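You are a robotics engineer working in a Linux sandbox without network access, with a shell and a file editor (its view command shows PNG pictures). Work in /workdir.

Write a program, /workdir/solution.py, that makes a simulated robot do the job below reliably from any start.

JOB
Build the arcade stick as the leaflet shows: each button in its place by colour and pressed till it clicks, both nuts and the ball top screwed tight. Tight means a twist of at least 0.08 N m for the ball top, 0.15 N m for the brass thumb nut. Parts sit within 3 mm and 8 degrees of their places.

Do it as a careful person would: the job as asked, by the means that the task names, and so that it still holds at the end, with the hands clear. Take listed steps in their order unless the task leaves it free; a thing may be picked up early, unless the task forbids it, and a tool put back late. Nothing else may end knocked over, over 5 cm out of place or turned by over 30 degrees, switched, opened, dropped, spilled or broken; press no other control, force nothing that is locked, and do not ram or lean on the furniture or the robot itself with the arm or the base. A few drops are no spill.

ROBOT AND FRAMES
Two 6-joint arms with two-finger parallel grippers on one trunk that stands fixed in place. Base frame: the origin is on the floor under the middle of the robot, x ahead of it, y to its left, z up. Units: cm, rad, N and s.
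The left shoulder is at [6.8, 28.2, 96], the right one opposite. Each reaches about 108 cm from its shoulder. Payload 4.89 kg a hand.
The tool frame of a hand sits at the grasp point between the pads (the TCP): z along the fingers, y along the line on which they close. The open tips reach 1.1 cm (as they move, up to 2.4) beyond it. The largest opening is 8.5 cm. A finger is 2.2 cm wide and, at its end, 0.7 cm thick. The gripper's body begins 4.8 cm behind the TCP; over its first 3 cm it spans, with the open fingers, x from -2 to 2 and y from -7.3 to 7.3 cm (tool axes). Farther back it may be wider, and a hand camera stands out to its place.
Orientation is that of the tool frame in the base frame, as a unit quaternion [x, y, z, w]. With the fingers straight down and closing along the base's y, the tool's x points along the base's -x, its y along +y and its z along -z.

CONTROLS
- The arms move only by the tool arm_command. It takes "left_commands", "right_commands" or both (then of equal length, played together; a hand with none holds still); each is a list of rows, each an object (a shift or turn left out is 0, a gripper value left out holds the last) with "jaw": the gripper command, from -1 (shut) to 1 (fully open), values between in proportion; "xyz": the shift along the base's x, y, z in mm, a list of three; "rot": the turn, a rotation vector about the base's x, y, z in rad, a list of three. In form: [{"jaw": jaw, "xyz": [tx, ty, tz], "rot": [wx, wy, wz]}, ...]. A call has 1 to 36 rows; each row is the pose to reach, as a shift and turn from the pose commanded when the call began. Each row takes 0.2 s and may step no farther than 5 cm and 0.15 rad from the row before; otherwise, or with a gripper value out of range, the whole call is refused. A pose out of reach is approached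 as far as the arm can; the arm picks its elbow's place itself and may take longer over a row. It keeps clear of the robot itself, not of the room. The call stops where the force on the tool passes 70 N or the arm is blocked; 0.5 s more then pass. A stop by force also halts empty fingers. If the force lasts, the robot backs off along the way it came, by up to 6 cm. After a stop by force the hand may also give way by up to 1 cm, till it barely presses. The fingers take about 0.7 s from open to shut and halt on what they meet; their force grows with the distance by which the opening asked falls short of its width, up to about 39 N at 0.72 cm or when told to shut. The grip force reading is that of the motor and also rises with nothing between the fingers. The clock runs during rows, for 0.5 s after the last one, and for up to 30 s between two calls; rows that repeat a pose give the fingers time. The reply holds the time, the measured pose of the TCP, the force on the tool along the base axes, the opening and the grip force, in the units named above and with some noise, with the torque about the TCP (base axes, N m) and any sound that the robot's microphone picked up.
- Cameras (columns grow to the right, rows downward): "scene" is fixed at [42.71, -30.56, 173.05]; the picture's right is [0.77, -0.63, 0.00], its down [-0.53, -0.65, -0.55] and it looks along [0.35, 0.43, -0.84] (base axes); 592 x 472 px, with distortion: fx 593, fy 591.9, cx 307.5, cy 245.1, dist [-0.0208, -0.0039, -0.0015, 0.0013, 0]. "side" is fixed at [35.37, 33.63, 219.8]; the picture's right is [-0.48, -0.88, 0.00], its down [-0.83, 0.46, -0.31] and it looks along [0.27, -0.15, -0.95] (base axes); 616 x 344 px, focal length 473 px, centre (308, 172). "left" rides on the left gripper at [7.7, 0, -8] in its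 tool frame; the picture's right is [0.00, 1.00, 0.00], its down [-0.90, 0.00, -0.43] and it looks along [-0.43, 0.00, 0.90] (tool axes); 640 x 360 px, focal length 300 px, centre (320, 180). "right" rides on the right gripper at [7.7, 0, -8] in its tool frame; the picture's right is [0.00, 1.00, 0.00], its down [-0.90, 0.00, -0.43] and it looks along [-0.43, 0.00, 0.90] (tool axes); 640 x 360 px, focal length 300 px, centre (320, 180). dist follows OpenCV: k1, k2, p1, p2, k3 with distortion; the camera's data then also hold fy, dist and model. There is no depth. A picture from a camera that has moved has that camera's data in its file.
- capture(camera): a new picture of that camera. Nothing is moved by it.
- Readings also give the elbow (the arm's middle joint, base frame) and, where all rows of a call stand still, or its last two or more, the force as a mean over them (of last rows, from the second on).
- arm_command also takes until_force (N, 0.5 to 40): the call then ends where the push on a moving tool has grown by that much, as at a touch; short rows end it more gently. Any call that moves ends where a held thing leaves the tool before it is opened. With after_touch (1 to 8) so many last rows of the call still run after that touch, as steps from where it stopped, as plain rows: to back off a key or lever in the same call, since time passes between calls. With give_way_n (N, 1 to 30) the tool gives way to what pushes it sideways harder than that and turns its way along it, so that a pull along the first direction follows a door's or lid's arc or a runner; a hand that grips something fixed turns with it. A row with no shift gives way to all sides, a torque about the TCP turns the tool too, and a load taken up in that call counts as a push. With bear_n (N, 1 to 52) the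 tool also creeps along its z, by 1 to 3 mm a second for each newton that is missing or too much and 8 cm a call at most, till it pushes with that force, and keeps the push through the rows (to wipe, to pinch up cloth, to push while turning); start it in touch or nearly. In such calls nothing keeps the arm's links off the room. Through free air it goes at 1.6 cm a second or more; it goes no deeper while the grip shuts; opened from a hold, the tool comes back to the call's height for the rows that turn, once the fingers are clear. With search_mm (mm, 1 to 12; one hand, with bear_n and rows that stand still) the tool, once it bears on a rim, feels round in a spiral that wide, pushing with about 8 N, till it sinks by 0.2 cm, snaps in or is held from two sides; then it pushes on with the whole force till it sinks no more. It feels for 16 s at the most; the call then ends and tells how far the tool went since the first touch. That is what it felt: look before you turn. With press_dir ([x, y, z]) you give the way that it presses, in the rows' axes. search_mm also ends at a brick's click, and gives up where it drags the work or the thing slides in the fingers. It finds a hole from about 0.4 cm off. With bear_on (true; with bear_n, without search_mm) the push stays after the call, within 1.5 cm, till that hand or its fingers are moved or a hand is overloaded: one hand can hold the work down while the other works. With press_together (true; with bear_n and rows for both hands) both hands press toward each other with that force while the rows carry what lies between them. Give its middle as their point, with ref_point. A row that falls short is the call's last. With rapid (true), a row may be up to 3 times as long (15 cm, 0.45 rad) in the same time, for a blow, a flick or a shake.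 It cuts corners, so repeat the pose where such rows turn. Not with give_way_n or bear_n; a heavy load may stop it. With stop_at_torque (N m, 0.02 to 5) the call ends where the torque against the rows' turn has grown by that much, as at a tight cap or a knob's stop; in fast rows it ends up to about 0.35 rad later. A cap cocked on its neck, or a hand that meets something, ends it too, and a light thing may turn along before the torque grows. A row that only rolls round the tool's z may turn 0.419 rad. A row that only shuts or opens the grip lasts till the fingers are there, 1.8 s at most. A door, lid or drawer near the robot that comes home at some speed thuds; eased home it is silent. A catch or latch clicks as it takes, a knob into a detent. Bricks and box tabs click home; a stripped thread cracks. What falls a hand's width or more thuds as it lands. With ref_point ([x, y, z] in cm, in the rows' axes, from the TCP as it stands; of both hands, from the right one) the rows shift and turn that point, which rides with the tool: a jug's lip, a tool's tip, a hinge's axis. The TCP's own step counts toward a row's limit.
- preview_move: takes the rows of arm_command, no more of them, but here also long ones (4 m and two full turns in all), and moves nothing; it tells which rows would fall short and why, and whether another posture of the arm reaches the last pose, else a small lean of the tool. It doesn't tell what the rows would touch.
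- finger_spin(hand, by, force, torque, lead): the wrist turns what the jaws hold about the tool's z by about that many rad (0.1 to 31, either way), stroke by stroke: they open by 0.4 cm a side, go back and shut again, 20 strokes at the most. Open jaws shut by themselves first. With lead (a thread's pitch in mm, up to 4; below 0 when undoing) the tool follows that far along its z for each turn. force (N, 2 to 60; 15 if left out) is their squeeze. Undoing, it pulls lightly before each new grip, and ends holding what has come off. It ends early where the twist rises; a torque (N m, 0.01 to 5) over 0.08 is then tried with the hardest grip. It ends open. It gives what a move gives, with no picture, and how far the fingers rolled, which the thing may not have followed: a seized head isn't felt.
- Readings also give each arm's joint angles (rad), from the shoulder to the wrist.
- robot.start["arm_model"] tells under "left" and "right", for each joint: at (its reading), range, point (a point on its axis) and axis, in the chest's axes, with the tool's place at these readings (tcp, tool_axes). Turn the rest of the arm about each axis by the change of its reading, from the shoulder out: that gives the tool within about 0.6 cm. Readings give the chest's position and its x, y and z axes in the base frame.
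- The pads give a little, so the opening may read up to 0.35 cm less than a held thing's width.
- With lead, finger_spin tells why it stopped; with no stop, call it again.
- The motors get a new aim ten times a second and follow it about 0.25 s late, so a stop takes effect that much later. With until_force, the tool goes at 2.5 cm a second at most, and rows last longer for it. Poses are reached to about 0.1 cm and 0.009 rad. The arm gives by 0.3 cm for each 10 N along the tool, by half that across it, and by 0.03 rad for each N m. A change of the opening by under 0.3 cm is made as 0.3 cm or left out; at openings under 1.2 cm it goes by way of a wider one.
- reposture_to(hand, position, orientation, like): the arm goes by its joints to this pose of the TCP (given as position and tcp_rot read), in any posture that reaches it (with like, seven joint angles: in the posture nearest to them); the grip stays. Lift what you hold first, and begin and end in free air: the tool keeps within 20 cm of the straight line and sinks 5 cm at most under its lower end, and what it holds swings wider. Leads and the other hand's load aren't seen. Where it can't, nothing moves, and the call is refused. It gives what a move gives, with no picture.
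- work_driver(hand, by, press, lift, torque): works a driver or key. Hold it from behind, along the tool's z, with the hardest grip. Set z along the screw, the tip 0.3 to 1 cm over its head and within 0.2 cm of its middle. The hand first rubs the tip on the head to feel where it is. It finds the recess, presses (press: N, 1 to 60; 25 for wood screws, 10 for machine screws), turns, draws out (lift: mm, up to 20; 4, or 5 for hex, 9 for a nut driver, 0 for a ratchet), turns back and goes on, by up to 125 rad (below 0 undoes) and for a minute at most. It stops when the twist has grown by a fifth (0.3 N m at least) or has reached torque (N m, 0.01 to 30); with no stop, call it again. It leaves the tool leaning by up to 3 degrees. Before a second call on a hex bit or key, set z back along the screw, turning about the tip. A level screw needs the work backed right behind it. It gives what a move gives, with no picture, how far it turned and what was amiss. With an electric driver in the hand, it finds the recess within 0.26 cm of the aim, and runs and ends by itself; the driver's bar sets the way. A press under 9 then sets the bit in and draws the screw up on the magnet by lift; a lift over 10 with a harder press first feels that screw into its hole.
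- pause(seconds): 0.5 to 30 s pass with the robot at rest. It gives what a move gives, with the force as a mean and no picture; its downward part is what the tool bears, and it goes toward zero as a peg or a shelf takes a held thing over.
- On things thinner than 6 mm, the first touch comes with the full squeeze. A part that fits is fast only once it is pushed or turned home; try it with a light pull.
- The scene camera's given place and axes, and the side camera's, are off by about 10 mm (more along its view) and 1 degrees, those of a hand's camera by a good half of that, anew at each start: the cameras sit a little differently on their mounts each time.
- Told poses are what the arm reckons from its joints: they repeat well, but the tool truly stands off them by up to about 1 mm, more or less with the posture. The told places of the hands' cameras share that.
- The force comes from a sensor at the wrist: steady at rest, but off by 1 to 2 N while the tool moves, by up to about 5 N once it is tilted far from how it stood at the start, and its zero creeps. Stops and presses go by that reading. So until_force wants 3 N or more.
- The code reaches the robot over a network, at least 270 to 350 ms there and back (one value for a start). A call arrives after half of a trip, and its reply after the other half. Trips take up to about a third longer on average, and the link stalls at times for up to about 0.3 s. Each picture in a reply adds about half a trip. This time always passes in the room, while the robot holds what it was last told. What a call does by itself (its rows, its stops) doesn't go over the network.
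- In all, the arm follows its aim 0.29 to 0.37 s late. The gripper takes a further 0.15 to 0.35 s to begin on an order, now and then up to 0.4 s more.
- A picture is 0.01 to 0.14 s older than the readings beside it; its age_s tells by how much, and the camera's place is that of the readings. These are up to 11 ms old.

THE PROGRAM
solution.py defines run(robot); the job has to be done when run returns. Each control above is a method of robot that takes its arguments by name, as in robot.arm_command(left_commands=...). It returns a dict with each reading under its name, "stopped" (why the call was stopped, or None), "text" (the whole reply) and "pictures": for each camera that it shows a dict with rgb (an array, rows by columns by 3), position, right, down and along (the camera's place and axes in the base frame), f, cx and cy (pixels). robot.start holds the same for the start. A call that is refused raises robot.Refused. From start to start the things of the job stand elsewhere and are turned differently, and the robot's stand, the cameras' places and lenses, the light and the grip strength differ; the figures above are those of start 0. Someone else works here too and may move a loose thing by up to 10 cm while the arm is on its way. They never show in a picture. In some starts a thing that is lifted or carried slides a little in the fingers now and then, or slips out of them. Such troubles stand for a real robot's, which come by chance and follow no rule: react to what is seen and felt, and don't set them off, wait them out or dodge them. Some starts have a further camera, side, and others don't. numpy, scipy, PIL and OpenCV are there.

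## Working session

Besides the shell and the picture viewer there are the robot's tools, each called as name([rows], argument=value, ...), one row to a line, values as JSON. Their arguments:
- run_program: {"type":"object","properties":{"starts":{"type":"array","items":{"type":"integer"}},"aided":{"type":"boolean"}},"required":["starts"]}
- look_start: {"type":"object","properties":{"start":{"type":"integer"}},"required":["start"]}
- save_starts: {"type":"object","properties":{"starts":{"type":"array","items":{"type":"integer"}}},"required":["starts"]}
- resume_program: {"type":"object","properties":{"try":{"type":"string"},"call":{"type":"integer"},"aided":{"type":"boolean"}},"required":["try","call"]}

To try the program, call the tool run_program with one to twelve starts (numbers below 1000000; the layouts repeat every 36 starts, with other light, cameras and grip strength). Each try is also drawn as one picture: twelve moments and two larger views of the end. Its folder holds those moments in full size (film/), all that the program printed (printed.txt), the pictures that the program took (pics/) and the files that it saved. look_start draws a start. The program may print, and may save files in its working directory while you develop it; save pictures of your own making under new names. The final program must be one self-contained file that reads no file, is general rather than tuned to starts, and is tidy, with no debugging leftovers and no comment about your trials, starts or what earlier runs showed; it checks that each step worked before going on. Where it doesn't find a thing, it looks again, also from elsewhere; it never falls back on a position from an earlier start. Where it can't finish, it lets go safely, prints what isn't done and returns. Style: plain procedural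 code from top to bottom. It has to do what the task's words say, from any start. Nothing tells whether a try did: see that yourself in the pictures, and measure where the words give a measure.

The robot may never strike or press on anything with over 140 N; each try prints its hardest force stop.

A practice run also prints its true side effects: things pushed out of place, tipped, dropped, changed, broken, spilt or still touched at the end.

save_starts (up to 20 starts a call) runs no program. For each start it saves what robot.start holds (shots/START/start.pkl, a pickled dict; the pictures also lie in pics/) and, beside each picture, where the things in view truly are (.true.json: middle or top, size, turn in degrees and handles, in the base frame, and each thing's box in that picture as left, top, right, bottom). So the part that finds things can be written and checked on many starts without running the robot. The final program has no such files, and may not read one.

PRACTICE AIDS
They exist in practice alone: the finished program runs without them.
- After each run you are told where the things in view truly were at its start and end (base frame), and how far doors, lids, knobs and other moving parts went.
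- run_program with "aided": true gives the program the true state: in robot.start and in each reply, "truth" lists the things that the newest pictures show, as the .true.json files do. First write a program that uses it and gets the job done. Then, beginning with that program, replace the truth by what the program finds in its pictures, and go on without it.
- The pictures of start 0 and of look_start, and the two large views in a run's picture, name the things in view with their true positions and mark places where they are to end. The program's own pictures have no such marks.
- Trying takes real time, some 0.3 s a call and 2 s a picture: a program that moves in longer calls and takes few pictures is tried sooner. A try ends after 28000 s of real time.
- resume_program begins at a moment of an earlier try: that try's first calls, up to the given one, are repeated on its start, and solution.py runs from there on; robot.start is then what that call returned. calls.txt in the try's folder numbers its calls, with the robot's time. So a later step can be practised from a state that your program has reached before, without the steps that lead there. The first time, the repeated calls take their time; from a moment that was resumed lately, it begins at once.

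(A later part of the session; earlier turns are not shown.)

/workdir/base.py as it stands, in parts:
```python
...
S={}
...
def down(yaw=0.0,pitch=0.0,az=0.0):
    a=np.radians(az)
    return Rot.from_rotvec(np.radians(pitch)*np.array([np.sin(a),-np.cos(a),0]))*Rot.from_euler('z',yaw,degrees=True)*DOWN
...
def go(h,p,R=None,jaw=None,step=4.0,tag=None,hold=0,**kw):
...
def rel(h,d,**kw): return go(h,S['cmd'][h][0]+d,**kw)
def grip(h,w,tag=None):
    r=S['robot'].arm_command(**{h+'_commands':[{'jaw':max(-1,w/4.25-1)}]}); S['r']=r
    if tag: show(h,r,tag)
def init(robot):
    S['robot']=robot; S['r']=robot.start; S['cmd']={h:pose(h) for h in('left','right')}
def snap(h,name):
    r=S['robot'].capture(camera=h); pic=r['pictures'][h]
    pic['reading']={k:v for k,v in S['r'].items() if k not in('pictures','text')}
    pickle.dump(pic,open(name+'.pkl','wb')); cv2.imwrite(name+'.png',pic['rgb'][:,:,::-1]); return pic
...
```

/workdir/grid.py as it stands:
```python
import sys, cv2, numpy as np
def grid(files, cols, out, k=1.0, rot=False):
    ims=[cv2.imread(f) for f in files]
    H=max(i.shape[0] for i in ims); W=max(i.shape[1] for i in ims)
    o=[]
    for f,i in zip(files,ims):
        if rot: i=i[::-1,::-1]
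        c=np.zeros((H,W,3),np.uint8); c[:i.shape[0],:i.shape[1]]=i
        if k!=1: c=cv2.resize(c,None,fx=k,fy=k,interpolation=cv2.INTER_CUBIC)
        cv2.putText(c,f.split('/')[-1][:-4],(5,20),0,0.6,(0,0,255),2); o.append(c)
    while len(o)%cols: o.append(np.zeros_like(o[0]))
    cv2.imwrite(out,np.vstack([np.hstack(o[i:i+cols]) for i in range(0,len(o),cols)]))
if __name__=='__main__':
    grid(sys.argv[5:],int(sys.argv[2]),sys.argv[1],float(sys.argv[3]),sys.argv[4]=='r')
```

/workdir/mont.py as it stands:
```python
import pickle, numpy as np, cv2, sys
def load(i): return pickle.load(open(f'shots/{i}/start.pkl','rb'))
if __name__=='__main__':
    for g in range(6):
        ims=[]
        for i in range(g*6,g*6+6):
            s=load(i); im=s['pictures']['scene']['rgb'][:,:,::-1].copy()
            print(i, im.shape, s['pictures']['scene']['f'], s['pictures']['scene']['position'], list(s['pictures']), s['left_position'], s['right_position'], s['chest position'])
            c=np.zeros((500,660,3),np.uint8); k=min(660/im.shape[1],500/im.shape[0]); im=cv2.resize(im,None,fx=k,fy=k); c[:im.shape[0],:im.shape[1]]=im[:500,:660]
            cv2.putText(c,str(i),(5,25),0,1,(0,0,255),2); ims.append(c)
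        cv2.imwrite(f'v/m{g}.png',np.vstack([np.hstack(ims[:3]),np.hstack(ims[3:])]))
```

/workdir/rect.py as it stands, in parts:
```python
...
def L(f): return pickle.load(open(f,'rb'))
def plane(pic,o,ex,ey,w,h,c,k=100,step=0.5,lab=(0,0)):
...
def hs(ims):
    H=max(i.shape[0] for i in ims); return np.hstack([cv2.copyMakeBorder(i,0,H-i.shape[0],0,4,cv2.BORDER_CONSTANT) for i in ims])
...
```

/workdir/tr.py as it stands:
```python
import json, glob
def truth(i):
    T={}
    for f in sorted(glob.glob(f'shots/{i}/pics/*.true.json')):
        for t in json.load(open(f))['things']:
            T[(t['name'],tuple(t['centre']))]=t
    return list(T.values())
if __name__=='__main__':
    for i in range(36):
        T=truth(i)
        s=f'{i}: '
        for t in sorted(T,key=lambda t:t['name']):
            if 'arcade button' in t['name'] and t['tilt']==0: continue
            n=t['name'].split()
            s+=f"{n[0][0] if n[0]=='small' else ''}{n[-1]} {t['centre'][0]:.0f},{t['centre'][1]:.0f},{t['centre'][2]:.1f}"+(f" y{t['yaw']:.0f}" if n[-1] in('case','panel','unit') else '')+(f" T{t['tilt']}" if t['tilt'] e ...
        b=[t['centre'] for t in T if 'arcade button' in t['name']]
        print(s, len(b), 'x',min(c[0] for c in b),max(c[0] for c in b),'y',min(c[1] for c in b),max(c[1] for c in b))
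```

```bash
cd /workdir && python3 grid.py v/a.png 3 1.0 r runs/013_start4/{R0,R1,B0,B1,L0,L1,P0,P1,U0,C0,S0,S1}.png; python3 tr.py
```

```text
0: button 90,-29,76.6 T84 | case 86,20,78.9 y-90 | top 69,18,78.3 | panel 87,51,78.0 y-90 | washer 69,24,77.9 | unit 66,60,79.8 y-164 | sleeve 71,33,77.7 |  10 x 76.5 100.9 y -28.8 0.5
1: button 93,-15,76.8 T17 | button 79,-24,76.6 T84 | button 92,-4,76.9 T20 | case 76,25,78.9 y-90 | top 66,22,77.3 T146 | panel 77,56,78.0 y-90 | washer 59,28,77.9 | unit 54,60,79.8 y-6 | sleeve 54,46,77.7 |  10 x 72.1 92.6 y -23.9 5.6
2: case 86,20,78.9 y-90 | top 69,18,78.3 | panel 87,51,78.0 y-90 | washer 69,24,77.9 | unit 70,46,79.8 y-78 | sleeve 74,32,77.7 |  10 x 75.3 98.4 y -24.1 2.7
3: button 103,-21,76.8 T16 | case 86,5,78.9 y-90 | top 69,3,78.3 | panel 87,36,78.0 y-90 | washer 69,8,77.9 | unit 72,38,79.8 y-167 | sleeve 74,24,77.7 |  10 x 79.4 102.7 y -39.6 -12.4
4: button 80,-39,76.6 T84 | case 71,10,78.9 y-90 | top 60,7,77.3 T152 | panel 72,41,78.0 y-90 | washer 54,14,77.9 | unit 56,52,79.8 y-73 | sleeve 51,8,77.7 |  10 x 61.8 84.9 y -38.8 -5.0
5: case 76,12,78.9 y-90 | top 59,10,78.3 | panel 77,43,78.0 y-90 | washer 59,16,77.9 | unit 55,36,79.8 y-171 | sleeve 54,28,77.7 |  10 x 69.4 89.7 y -33.5 -5.3
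6: button 69,-27,76.8 T16 | case 71,20,78.9 y-90 | top 48,16,77.3 | panel 72,51,78.0 y-90 | washer 54,24,77.9 | unit 54,45,79.8 y75 | sleeve 47,7,77.7 |  10 x 57.9 81.4 y -27.3 1.6
7: button 75,-34,76.6 T84 | case 76,15,78.9 y-90 | top 59,13,78.3 | panel 77,46,78.0 y-90 | washer 59,18,77.9 | unit 60,60,79.8 y156 | sleeve 53,20,77.7 |  10 x 66.9 89.5 y -33.8 -3.5
8: case 76,10,78.9 y-90 | top 59,8,78.3 | panel 77,41,78.0 y-90 | washer 59,14,77.9 | unit 63,45,79.8 y-130 | sleeve 54,1,77.7 | sbutton 93,-34,76.3 T84 |  10 x 67.2 93.3 y -34.6 -9.5
9: button 84,-36,76.6 T84 | case 81,12,78.9 y-90 | top 64,10,78.3 | panel 82,43,78.0 y-90 | washer 64,15,77.9 | unit 66,48,79.8 y107 | sleeve 93,22,77.7 |  10 x 68.1 93.9 y -35.8 -8.1
10: case 81,15,78.9 y-90 | top 58,20,77.3 | panel 82,46,78.0 y-90 | washer 64,18,77.9 | unit 69,45,79.8 y-88 | sleeve 68,34,77.7 |  10 x 67.7 89.4 y -28.3 -5.5
11: case 81,10,78.9 y-90 | top 58,10,77.3 | panel 82,41,78.0 y-90 | washer 64,14,77.9 | unit 67,38,79.8 y12 | sleeve 94,24,77.7 | sbutton 99,-21,76.3 T84 |  10 x 71.3 99.0 y -35.5 -8.0
12: case 71,15,78.9 y-90 | top 49,13,77.3 | panel 72,46,78.0 y-90 | washer 54,18,77.9 | unit 51,41,79.8 y116 | sleeve 50,-2,77.7 |  10 x 62.5 84.8 y -30.2 -3.3
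13: button 85,-34,76.6 T84 | case 81,15,78.9 y-90 | top 59,12,77.3 | panel 82,46,78.0 y-90 | washer 64,18,77.9 | unit 59,42,79.8 y156 | sleeve 67,30,77.7 |  10 x 73.0 95.9 y -33.6 -2.5
14: button 83,-42,76.8 T16 | case 71,5,78.9 y-90 | top 54,3,78.3 | panel 72,36,78.0 y-90 | washer 54,8,77.9 | unit 59,36,79.8 y25 | sleeve 47,-14,77.7 |  10 x 62.7 83.3 y -42.3 -13.0
15: button 88,-34,76.6 T84 | case 86,15,78.9 y-90 | top 69,13,78.3 | panel 87,46,78.0 y-90 | washer 69,18,77.9 | unit 72,45,79.8 y-78 | sleeve 65,25,77.7 |  10 x 70.6 98.4 y -33.8 -2.7
16: case 81,15,78.9 y-90 | top 68,4,77.3 | panel 82,46,78.0 y-90 | washer 64,18,77.9 | unit 61,56,79.8 y137 | sleeve 68,21,77.7 |  10 x 71.2 94.9 y -30.3 -4.0
17: button 93,-15,76.8 T18 | case 76,10,78.9 y-90 | top 53,8,77.3 | panel 77,41,78.0 y-90 | washer 59,14,77.9 | unit 63,38,79.8 y-144 | sleeve 63,20,77.7 |  10 x 69.4 92.6 y -31.5 -9.1
18: button 86,-22,76.9 T20 | case 81,26,78.9 y89 | top 63,20,78.3 | panel 82,56,78.0 y-90 | washer 64,28,77.9 | unit 60,51,79.8 y-138 | sleeve 94,34,77.7 |  10 x 67.1 92.8 y -22.0 4.6
19: case 81,26,78.9 y-90 | top 58,28,77.3 | panel 83,56,78.0 y-90 | washer 64,29,77.9 | unit 69,48,79.8 y166 | sleeve 59,10,77.7 |  10 x 71.8 94.3 y -18.6 6.8
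20: button 103,-5,76.8 T18 | case 86,20,78.9 y-90 | top 69,18,78.3 | panel 87,51,78.0 y-90 | washer 69,24,77.9 | unit 68,43,79.8 y-95 | sleeve 63,40,77.7 |  10 x 79.4 102.6 y -22.6 -0.5
21: button 84,-42,76.8 T18 | case 71,5,78.9 y-90 | top 48,4,77.3 | panel 72,36,78.0 y-90 | washer 54,8,77.9 | unit 58,45,79.8 y73 | sleeve 60,9,77.7 |  10 x 64.2 86.3 y -42.2 -15.5
22: button 82,-42,76.8 T16 | case 79,4,78.9 y83 | top 64,3,78.3 | panel 82,36,78.0 y-90 | washer 64,8,77.9 | unit 62,38,79.8 y5 | sleeve 60,4,77.7 |  10 x 74.4 95.2 y -42.3 -14.4
23: case 71,20,78.9 y-90 | top 48,14,77.3 | panel 72,51,78.0 y-90 | washer 54,24,77.9 | unit 51,46,79.8 y-56 | sleeve 59,16,77.7 |  10 x 58.2 83.6 y -24.7 2.9
24: button 75,-38,76.6 T84 | case 77,11,78.9 y-90 | top 58,6,78.3 | panel 78,42,78.0 y-90 | washer 59,15,77.9 | unit 56,51,79.8 y-35 | sleeve 52,23,77.7 |  10 x 69.6 91.5 y -37.7 -8.0
25: button 80,-42,76.8 T17 | case 81,5,78.9 y-90 | top 70,3,77.3 T152 | panel 82,36,78.0 y-90 | washer 64,8,77.9 | unit 68,40,79.8 y-124 | sleeve 59,3,76.2 T90 |  10 x 70.7 94.5 y -42.2 -13.9
26: case 81,21,78.9 y-90 | top 64,19,78.3 | panel 82,52,78.0 y-90 | washer 64,24,77.9 | unit 65,48,79.8 y116 | sleeve 95,23,77.7 | sbutton 99,-13,76.3 T84 |  10 x 71.2 99.1 y -26.7 0.9
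27: case 76,20,78.9 y-90 | top 59,18,78.3 | panel 77,51,78.0 y-90 | washer 59,24,77.9 | unit 63,60,79.8 y-2 | sleeve 52,35,77.7 |  10 x 67.4 88.4 y -25.2 2.2
28: button 89,-25,76.6 T84 | case 71,20,78.9 y-90 | top 48,19,77.3 | panel 72,51,78.0 y-90 | washer 54,24,77.9 | unit 53,47,79.8 y139 | sleeve 57,27,77.7 |  10 x 62.9 89.1 y -24.9 1.0
29: case 76,15,78.9 y-90 | top 61,10,78.3 | panel 77,46,78.0 y-90 | washer 59,18,77.9 | unit 60,43,79.8 y152 | sleeve 65,-5,77.7 |  10 x 66.2 90.1 y -28.8 -4.3
30: button 80,-27,76.8 T16 | case 81,20,78.9 y-90 | top 68,12,77.3 | panel 82,51,78.0 y-90 | washer 64,24,77.9 | unit 62,50,79.8 y-83 | sleeve 58,34,77.7 |  10 x 69.1 95.2 y -27.3 -0.5
31: case 81,20,78.9 y-90 | top 58,16,77.3 | panel 82,51,78.0 y-90 | washer 64,24,77.9 | unit 60,55,79.8 y85 | sleeve 58,40,77.7 |  10 x 65.6 89.5 y -22.4 2.1
32: button 84,-39,76.6 T84 | case 81,10,78.9 y-90 | top 71,6,77.2 T117 | panel 82,41,78.0 y-90 | washer 64,14,77.9 | unit 65,36,79.8 y-67 | sleeve 64,27,77.7 |  10 x 68.5 92.6 y -38.8 -7.0
33: button 94,-37,76.8 T17 | button 99,-20,76.6 T84 | case 81,10,78.9 y-90 | top 59,6,77.3 | panel 82,41,78.0 y-90 | washer 64,14,77.9 | unit 64,55,79.8 y-156 | sleeve 63,-3,78.7 |  10 x 72.7 99.2 y -37.3 -9.4
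34: case 81,25,78.9 y-90 | top 64,23,78.3 | panel 82,56,78.0 y-90 | washer 64,28,77.9 | unit 64,48,79.8 y-45 | sleeve 63,7,77.7 |  10 x 69.1 95.9 y -14.7 7.3
35: button 79,-32,76.8 T17 | case 71,15,78.9 y-90 | top 57,13,77.3 | panel 72,46,78.0 y-90 | washer 54,18,77.9 | unit 51,36,79.8 y25 | sleeve 58,7,77.7 |  10 x 64.4 84.0 y -32.3 -5.5
```

View /workdir/v/a.png

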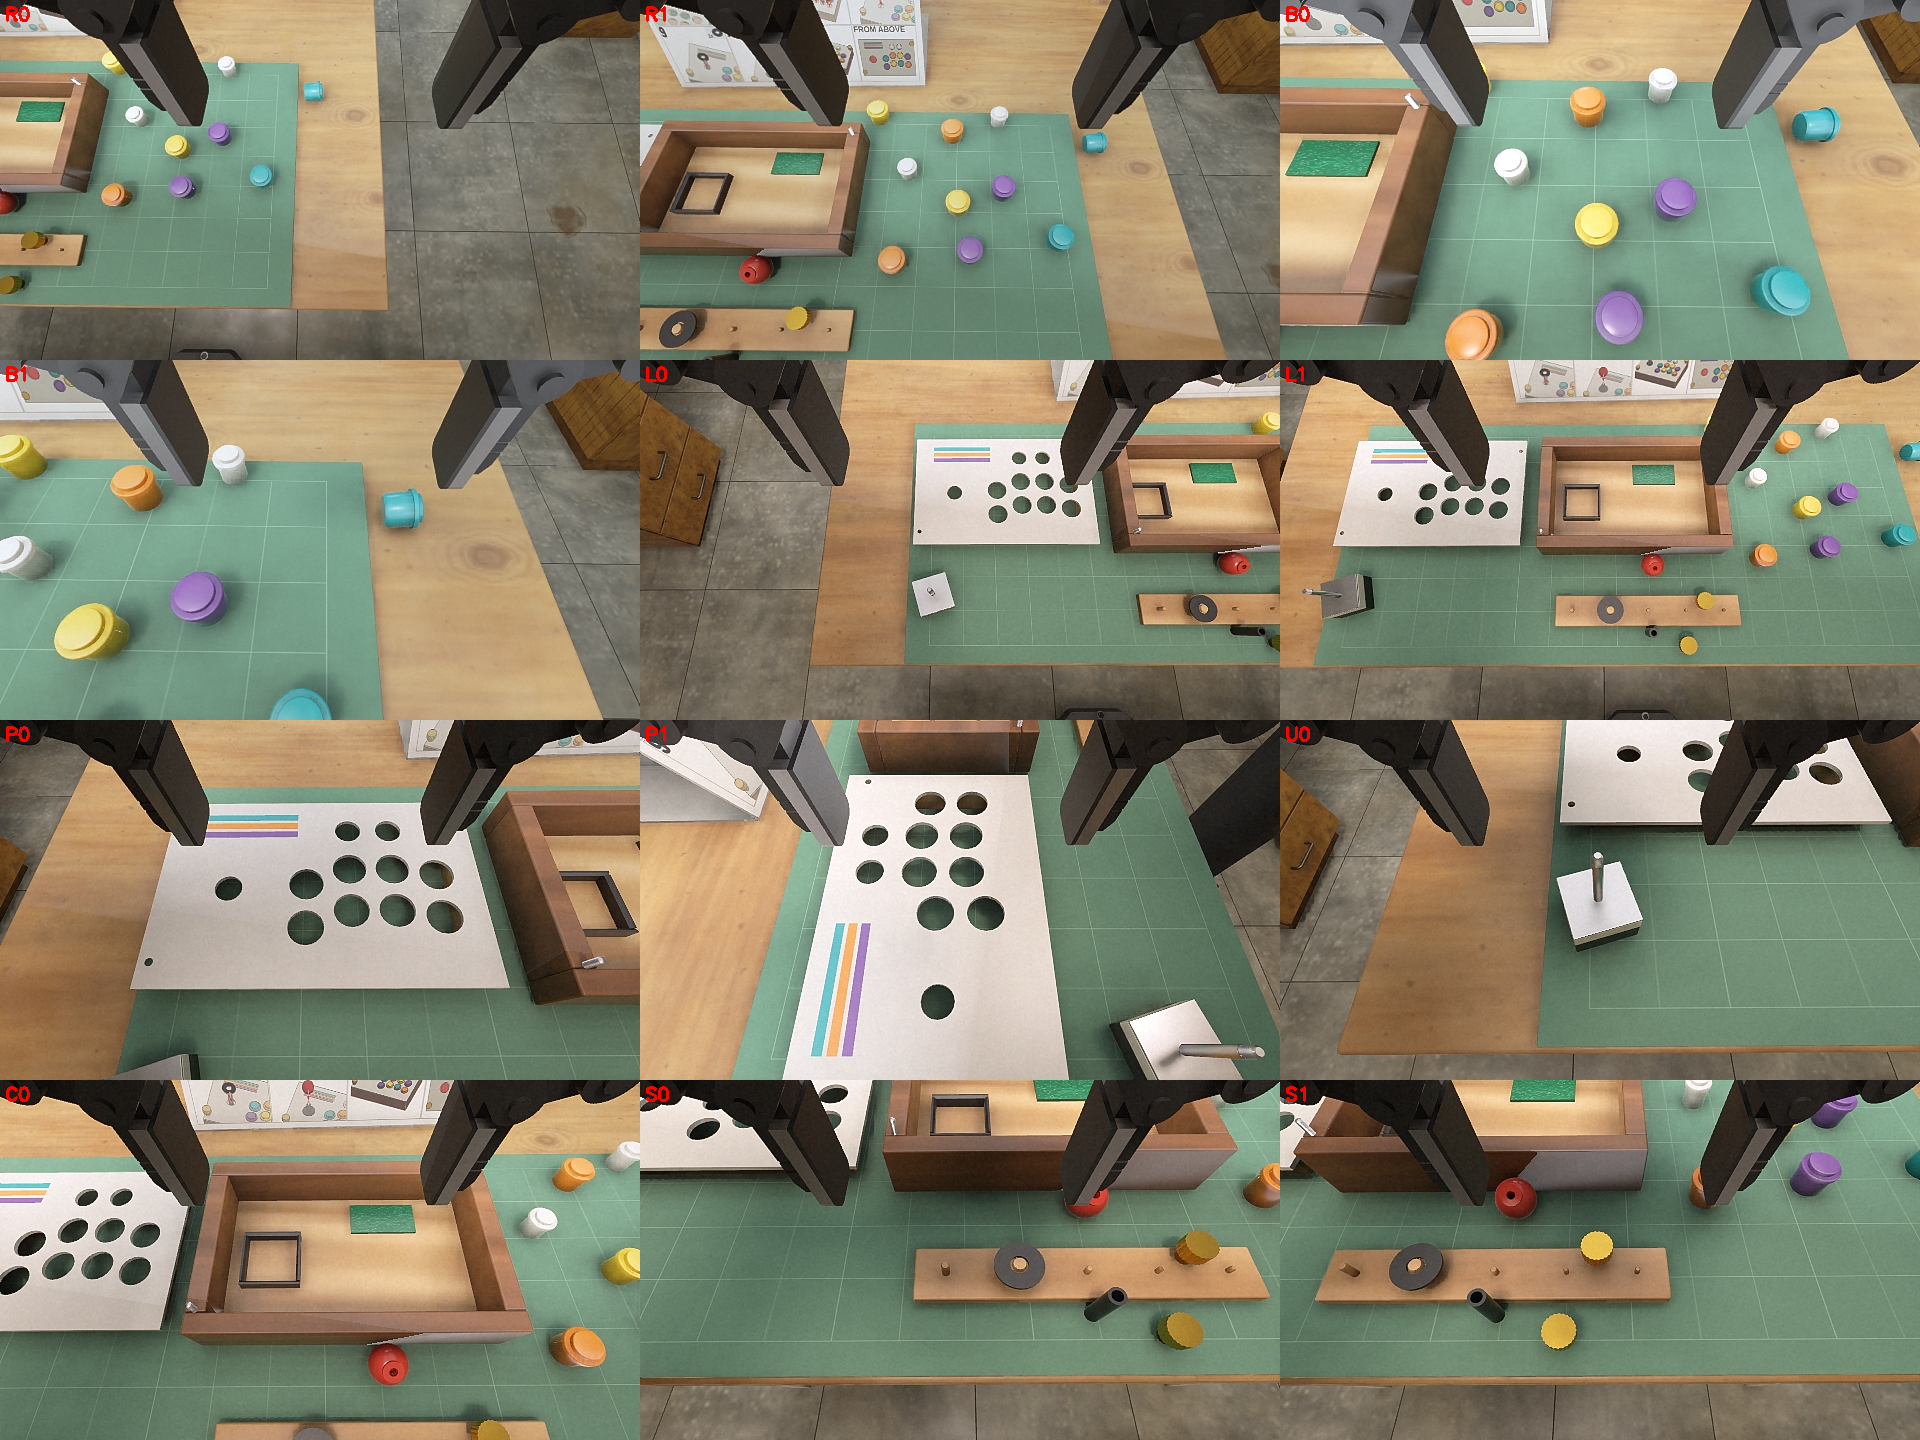

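View /workdir/start0/pics/000_scene.png

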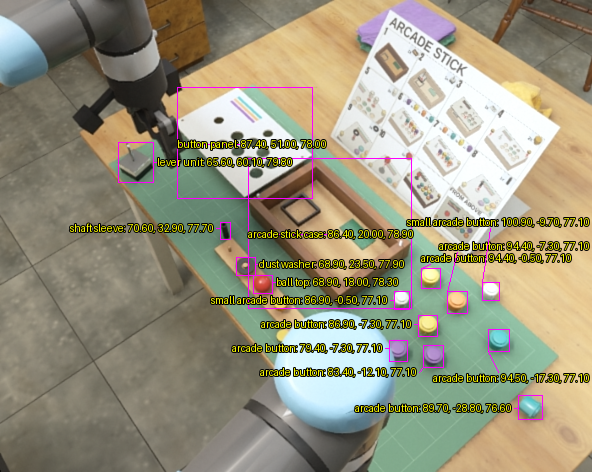

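```bash
cd /workdir
python3 -c "
from mont import load
import json
s=load(0); print(s.keys()); print(json.dumps(s['arm_model']['left'])[:1500]); print({k:v for k,v in s['pictures']['left'].items() if k!='rgb'})
import numpy as np
for i in range(0,36,5):
    s=load(i); print(i,s['chest position'],s['left_position'],s['right_position'],s['left_tcp_rot'],s['arm_model']['left']['joints'][0] if 'joints' in s['arm_model']['left'] else '')
"
cp base.py solution.py; cat >> solution.py <<'E'
def run(robot):
    init(robot)
    go('left',[62,12,100],down(0,0))
    go('right',[62,-25,112],down(90,0))
    go('right',[62,-17,104],down(90,55,90))
    print(S['r']['right_joint angles'])
    snap('right','g0')
    grip('left',2.4); snap('right','g1')
    go('left',[62,12,100],down(90,0)); snap('right','g2')
    grip('left',8.5); snap('right','g3'); 
    grip('left',0); snap('right','g4'); snap('left','f0')
    grip('left',2.4); snap('left','f1')
    grip('left',5.0); snap('left','f2')
    grip('left',8.5); snap('left','f3')
    go('left',[62,12,100],down(-90,0)); snap('right','g5')
    for k,p in enumerate([[100,-10,80],[96,-42,80],[100,-42,80]]):
        pass
E
```

```text
dict_keys(['stopped', 'text', 'time', 'left_position', 'left_tcp_rot', 'left_ft_force', 'left_ft_torque', 'left_gripper_width', 'left_grasp_force', 'left_joint angles', 'left_elbow', 'right_position', 'right_tcp_rot', 'right_ft_force', 'right_ft_torque', 'right_gripper_width', 'right_grasp_force', 'right_joint angles', 'right_elbow', 'chest position', 'chest axes', 'pictures', 'arm_model'])
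{"at": [-0.06144, 0.16842, 0.0, 1.52036, 1.68896, 1.57062, -0.06161], "range": [[-2.96706, 2.96706], [-1.65806, 1.95477], [0.0, 0.0], [0.03491, 2.86234], [-1.15192, 4.76475], [-2.96706, 2.96706], [-3.05433, 3.05433]], "point": [[6.0, 42.0, 0.0], [6.85, 28.23, 0.0], [6.85, 28.23, 0.0], [13.15, 41.74, 41.9], [52.01, 44.13, 37.29], [52.79, 31.45, 37.29], [62.77, 32.07, 27.29]], "axis": [[0.0, 0.0, -1.0], [-0.0614, 0.9981, 0.0], [0.0, 0.0, 0.0], [-0.0614, 0.9981, 0.0], [0.0614, -0.9981, 0.0], [0.9981, 0.0614, 0.0003], [-0.0003, 0.0001, 1.0]], "slides": [false, false, false, false, false, false, false], "tcp": [62.78, 32.06, 13.09], "tool_axes": [[-1.0, 0.0002, -0.0003], [0.0002, 1.0, -0.0001], [0.0003, -0.0001, -1.0]]}
{'position': array([ 55.  ,  32.02, 117.05]), 'right': array([2.2e-03, 1.0e+00, 6.0e-04]), 'down': array([ 0.902 , -0.0022,  0.4316]), 'along': array([ 4.316e-01, -4.000e-04, -9.020e-01]), 'f': 300.0, 'cx': 320.0, 'cy': 180.0, 'age_s': 0.076}
0 [0.02, -0.0, 95.99] [62.77, 32.04, 109.09] [52.11, -20.91, 111.0] [0.0, 1.0, 0.0, 0.0] 
5 [-0.01, -0.02, 96.0] [51.96, 20.9, 107.43] [51.21, -22.67, 111.17] [-0.001, 1.0, 0.0, -0.001] 
10 [0.01, 0.0, 96.0] [51.16, 23.0, 110.65] [51.38, -22.41, 107.76] [0.0, 1.0, 0.001, 0.0] 
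15 [-0.01, 0.0, 95.97] [54.31, 31.2, 105.5] [53.12, -17.97, 105.84] [0.0, 1.0, 0.0, 0.0] 
20 [0.0, 0.02, 96.0] [66.53, 32.48, 103.72] [54.61, -12.54, 107.41] [0.001, 1.0, -0.001, 0.001] 
25 [-0.0, -0.01, 95.99] [61.7, 15.79, 102.24] [49.25, -26.7, 109.07] [0.001, 1.0, 0.0, 0.0] 
30 [0.01, -0.01, 96.0] [48.83, 27.46, 110.23] [54.29, -13.87, 110.68] [0.0, 1.0, 0.0, -0.001] 
35 [0.02, -0.01, 96.0] [56.18, 34.07, 109.22] [55.38, -24.14, 111.47] [0.0, 1.0, 0.0, 0.0] 
```

run_program(starts=[0])

```text
start 0: the program ran to its end; ended at 35 s after 21 calls; force stops 0; side effects: none; picture: runs/014_start0/film.png
truly, at the start (base frame, cm): arcade stick case middle [86.4, 20.0, 78.9], turned -90.0 degrees; lever unit middle [65.6, 60.1, 79.8], turned -164.0 degrees; button panel middle [87.4, 51.0, 78.0], turned -90.0 degrees; shaft sleeve middle [70.6, 32.9, 77.7], turned 31.0 degrees; dust washer middle [68.9, 23.5, 77.9], turned -90.0 degrees; arcade button middle [94.5, -17.3, 77.1], turned -135.0 degrees; arcade button middle [76.5, 0.5, 77.1], turned 100.0 degrees; arcade button middle [94.4, -0.5, 77.1], turned -90.0 degrees; arcade button middle [83.4, -12.1, 77.1], turned -88.0 degrees; arcade button middle [79.4, -7.3, 77.1], turned -90.0 degrees; arcade button middle [86.9, -7.3, 77.1], turned -90.0 degrees; arcade button middle [89.7, -28.8, 76.6], turned 17.0 degrees; arcade button middle [94.4, -7.3, 77.1], turned -90.0 degrees; small arcade button middle [100.9, -9.7, 77.1], turned 14.0 degrees; small arcade button middle [86.9, -0.5, 77.1], turned -90.0 degrees; ball top middle [68.9, 18.0, 78.3], turned -90.0 degrees
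truly, at the end (base frame, cm): arcade stick case middle [86.4, 20.0, 78.9], turned -90.0 degrees; lever unit middle [65.6, 60.1, 79.8], turned -164.0 degrees; button panel middle [87.4, 51.0, 78.0], turned -90.0 degrees; shaft sleeve middle [70.6, 32.9, 77.7], turned 31.0 degrees; dust washer middle [68.9, 23.5, 77.9], turned -90.0 degrees; arcade button middle [94.5, -17.3, 77.1], turned -135.0 degrees; arcade button middle [76.5, 0.5, 77.1], turned 100.0 degrees; arcade button middle [94.4, -0.5, 77.1], turned -90.0 degrees; arcade button middle [83.4, -12.1, 77.1], turned -88.0 degrees; arcade button middle [79.4, -7.3, 77.1], turned -90.0 degrees; arcade button middle [86.9, -7.3, 77.1], turned -90.0 degrees; arcade button middle [89.7, -28.8, 76.6], turned 17.0 degrees; arcade button middle [94.4, -7.3, 77.1], turned -90.0 degrees; small arcade button middle [100.9, -9.7, 77.1], turned 14.0 degrees; small arcade button middle [86.9, -0.5, 77.1], turned -90.0 degrees; ball top middle [68.9, 18.0, 78.3], turned -90.0 degrees
[-0.148, 0.23, 0.0, 1.799, 1.819, 0.627, -1.831]
```

```bash
cd /workdir && python3 grid.py v/a.png 3 1.0 r runs/014_start0/{g0,g1,g2,g3,g4,g5,f0,f1,f2}.png
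```

```text
(no output)
```

View /workdir/v/a.png

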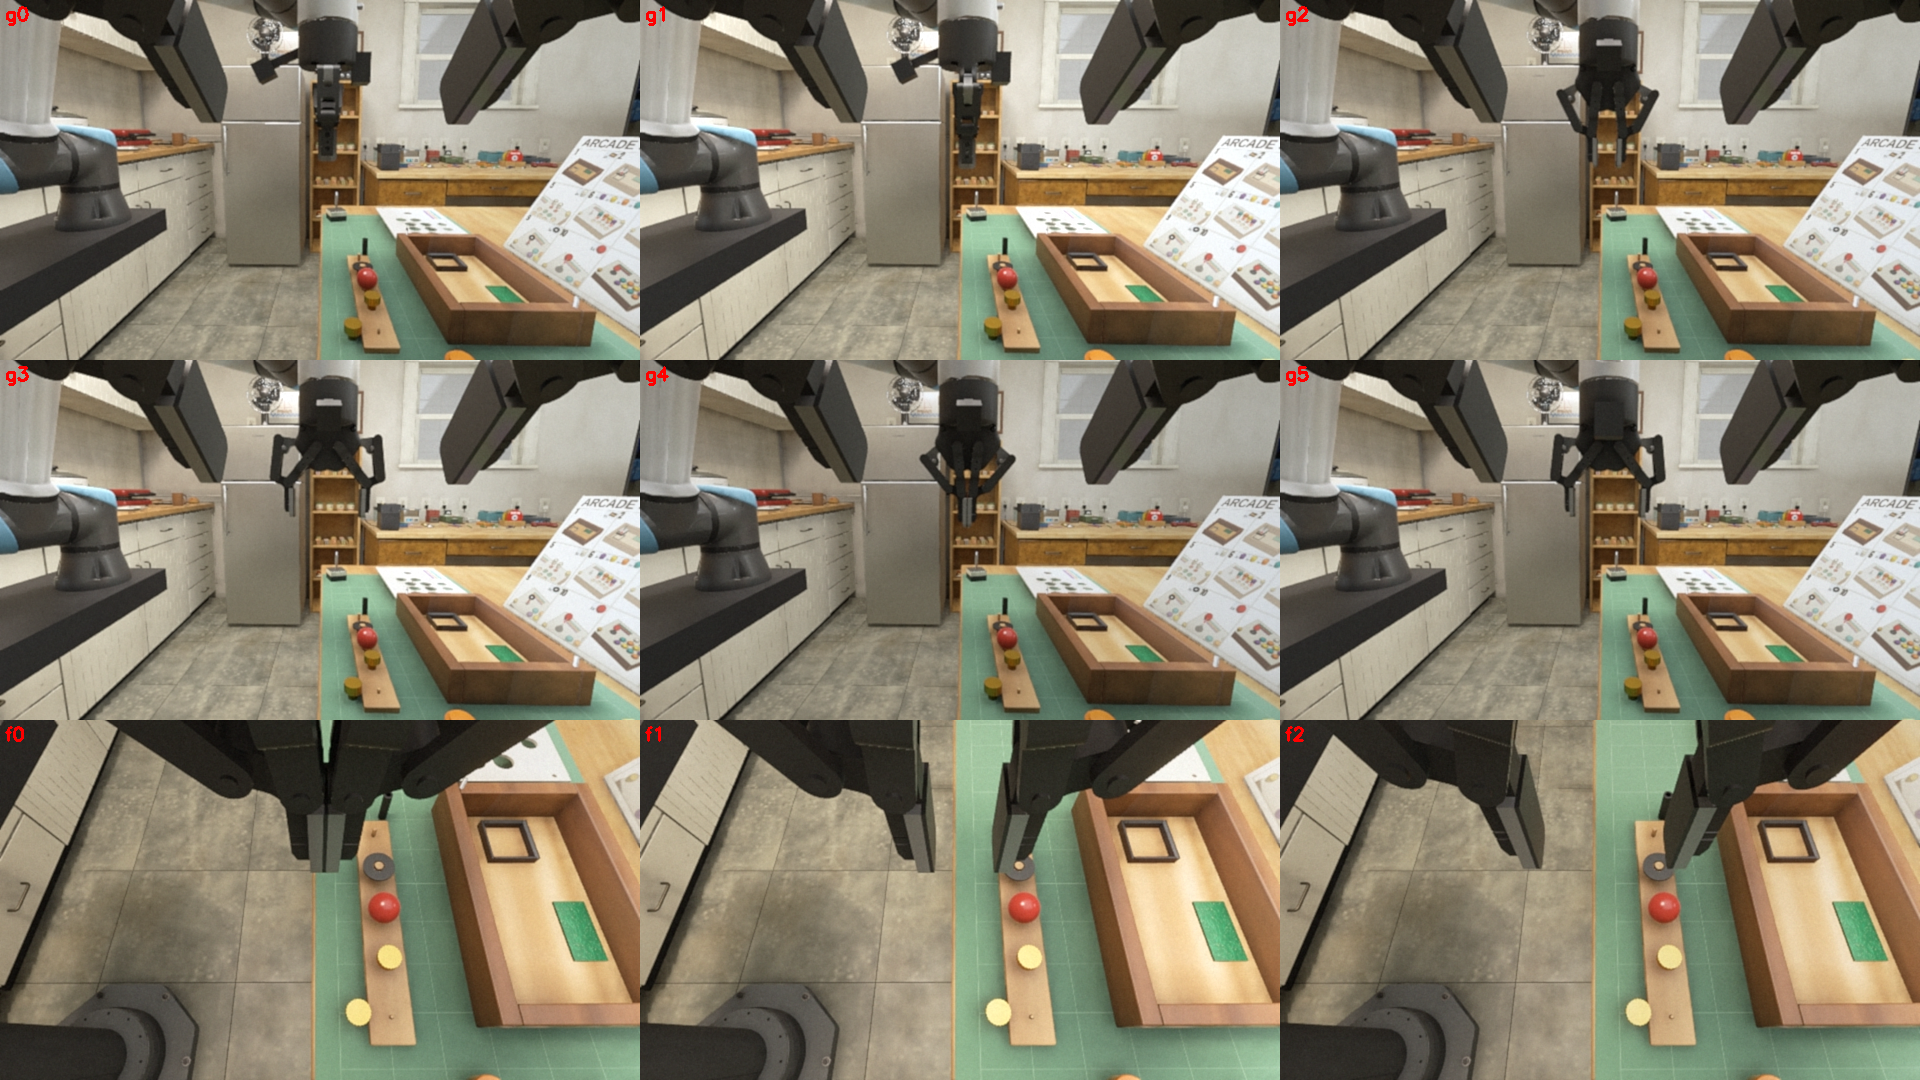

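```bash
cd /workdir && cat > /tmp/m.py <<'E'
import sys; sys.path.insert(0,'/workdir')
from rect import *
ims=[]
for n in ['g1','g2','g3','g4']:
    p=L(f'runs/014_start0/{n}.pkl'); o=np.array(p['reading']['left_position'])
    k=22
    im=plane(p,o+[0,0,6],np.array([1.,0,0]),np.array([0,0,1.]),22,20,np.zeros(6),k=k,step=2,lab=(0,6))
    ims.append((255*(im/255.)**0.6).astype(np.uint8))
cv2.imwrite('v/a.png',hs(ims))
E
python3 /tmp/m.py
```

```text
(no output)
```

View /workdir/v/a.png

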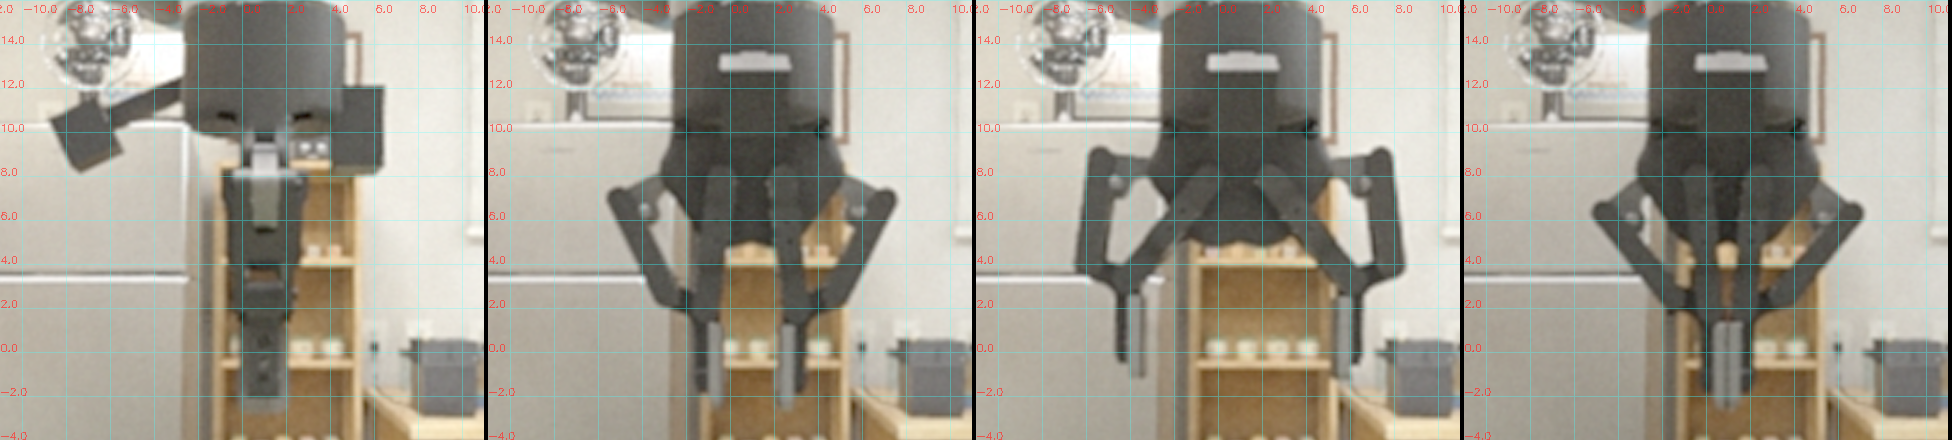

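```bash
cd /workdir
cat > ds.py <<'E'
import glob, pickle, numpy as np, cv2
DS={int(d.split('start')[1]):d for d in glob.glob('runs/01[23]_start*')}
def P(s,n): return pickle.load(open(f'{DS[s]}/{n}.pkl','rb'))
def TR(s): return pickle.load(open(f'{DS[s]}/truth.pkl','rb'))
E
cat > /tmp/m.py <<'E'
import sys; sys.path.insert(0,'/workdir')
from ds import *
ims=[]
for s in sorted(DS):
    row=[]
    for n in ['B0','S1']:
        p=P(s,n); rgb=p['rgb'].astype(np.float32); lin=(rgb/255)**2.2
        b=cv2.blur(lin,(5,5)); l=np.log(b+0.004)
        g=l[...,1]-l[...,0]; bl=l[...,2]-l[...,1]
        m=(g>0.45)&(g<1.6)&(bl<0.1)&(bl>-1.1)&(b[...,1]>0.05)
        mat=np.median(b[m],0)
        print(s,n,np.round(mat,3),np.round(np.log(mat/mat[1]),2),round(m.mean(),2),end=' | ')
        row.append(p['rgb'][::-1,::-1,::-1])
    print()
    ims.append(cv2.resize(np.hstack(row),None,fx=0.75,fy=0.75,interpolation=cv2.INTER_AREA))
    cv2.putText(ims[-1],str(s),(5,20),0,0.7,(0,0,255),2)
cv2.imwrite('v/a.png',np.hstack([np.vstack(ims[:6]),np.vstack(ims[6:])]))
E
python3 /tmp/m.py
```

```text
1 B0 [0.164 0.268 0.153] [-0.49  0.   -0.56] 0.31 | 1 S1 [0.206 0.349 0.217] [-0.53  0.   -0.47] 0.48 | 
3 B0 [0.12  0.218 0.153] [-0.6   0.   -0.35] 0.42 | 3 S1 [0.11  0.214 0.152] [-0.66  0.   -0.34] 0.45 | 
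4 B0 [0.201 0.374 0.271] [-0.62  0.   -0.32] 0.4 | 4 S1 [0.162 0.266 0.172] [-0.49  0.   -0.43] 0.43 | 
5 B0 [0.239 0.415 0.256] [-0.55  0.   -0.48] 0.39 | 5 S1 [0.241 0.389 0.231] [-0.48  0.   -0.52] 0.39 | 
9 B0 [0.184 0.337 0.227] [-0.6  0.  -0.4] 0.45 | 9 S1 [0.136 0.229 0.136] [-0.52  0.   -0.52] 0.46 | 
10 B0 [0.166 0.272 0.16 ] [-0.49  0.   -0.53] 0.29 | 10 S1 [0.135 0.23  0.138] [-0.53  0.   -0.51] 0.05 | 
18 B0 [0.18  0.333 0.252] [-0.62  0.   -0.28] 0.41 | 18 S1 [0.138 0.282 0.224] [-0.72  0.   -0.23] 0.45 | 
22 B0 [0.17  0.313 0.223] [-0.61  0.   -0.34] 0.4 | 22 S1 [0.137 0.242 0.164] [-0.57  0.   -0.39] 0.38 | 
25 B0 [0.074 0.198 0.1  ] [-0.98  0.   -0.68] 0.02 | 25 S1 [0.224 0.387 0.243] [-0.55  0.   -0.47] 0.46 | 
32 B0 [0.165 0.295 0.21 ] [-0.58  0.   -0.34] 0.41 | 32 S1 [0.148 0.247 0.168] [-0.51  0.   -0.38] 0.44 | 
33 B0 [0.173 0.281 0.183] [-0.49  0.   -0.43] 0.3 | 33 S1 [0.114 0.21  0.147] [-0.61  0.   -0.36] 0.46 | 
34 B0 [0.241 0.402 0.243] [-0.51  0.   -0.5 ] 0.25 | 34 S1 [0.146 0.256 0.16 ] [-0.56  0.   -0.47] 0.46 | 
```

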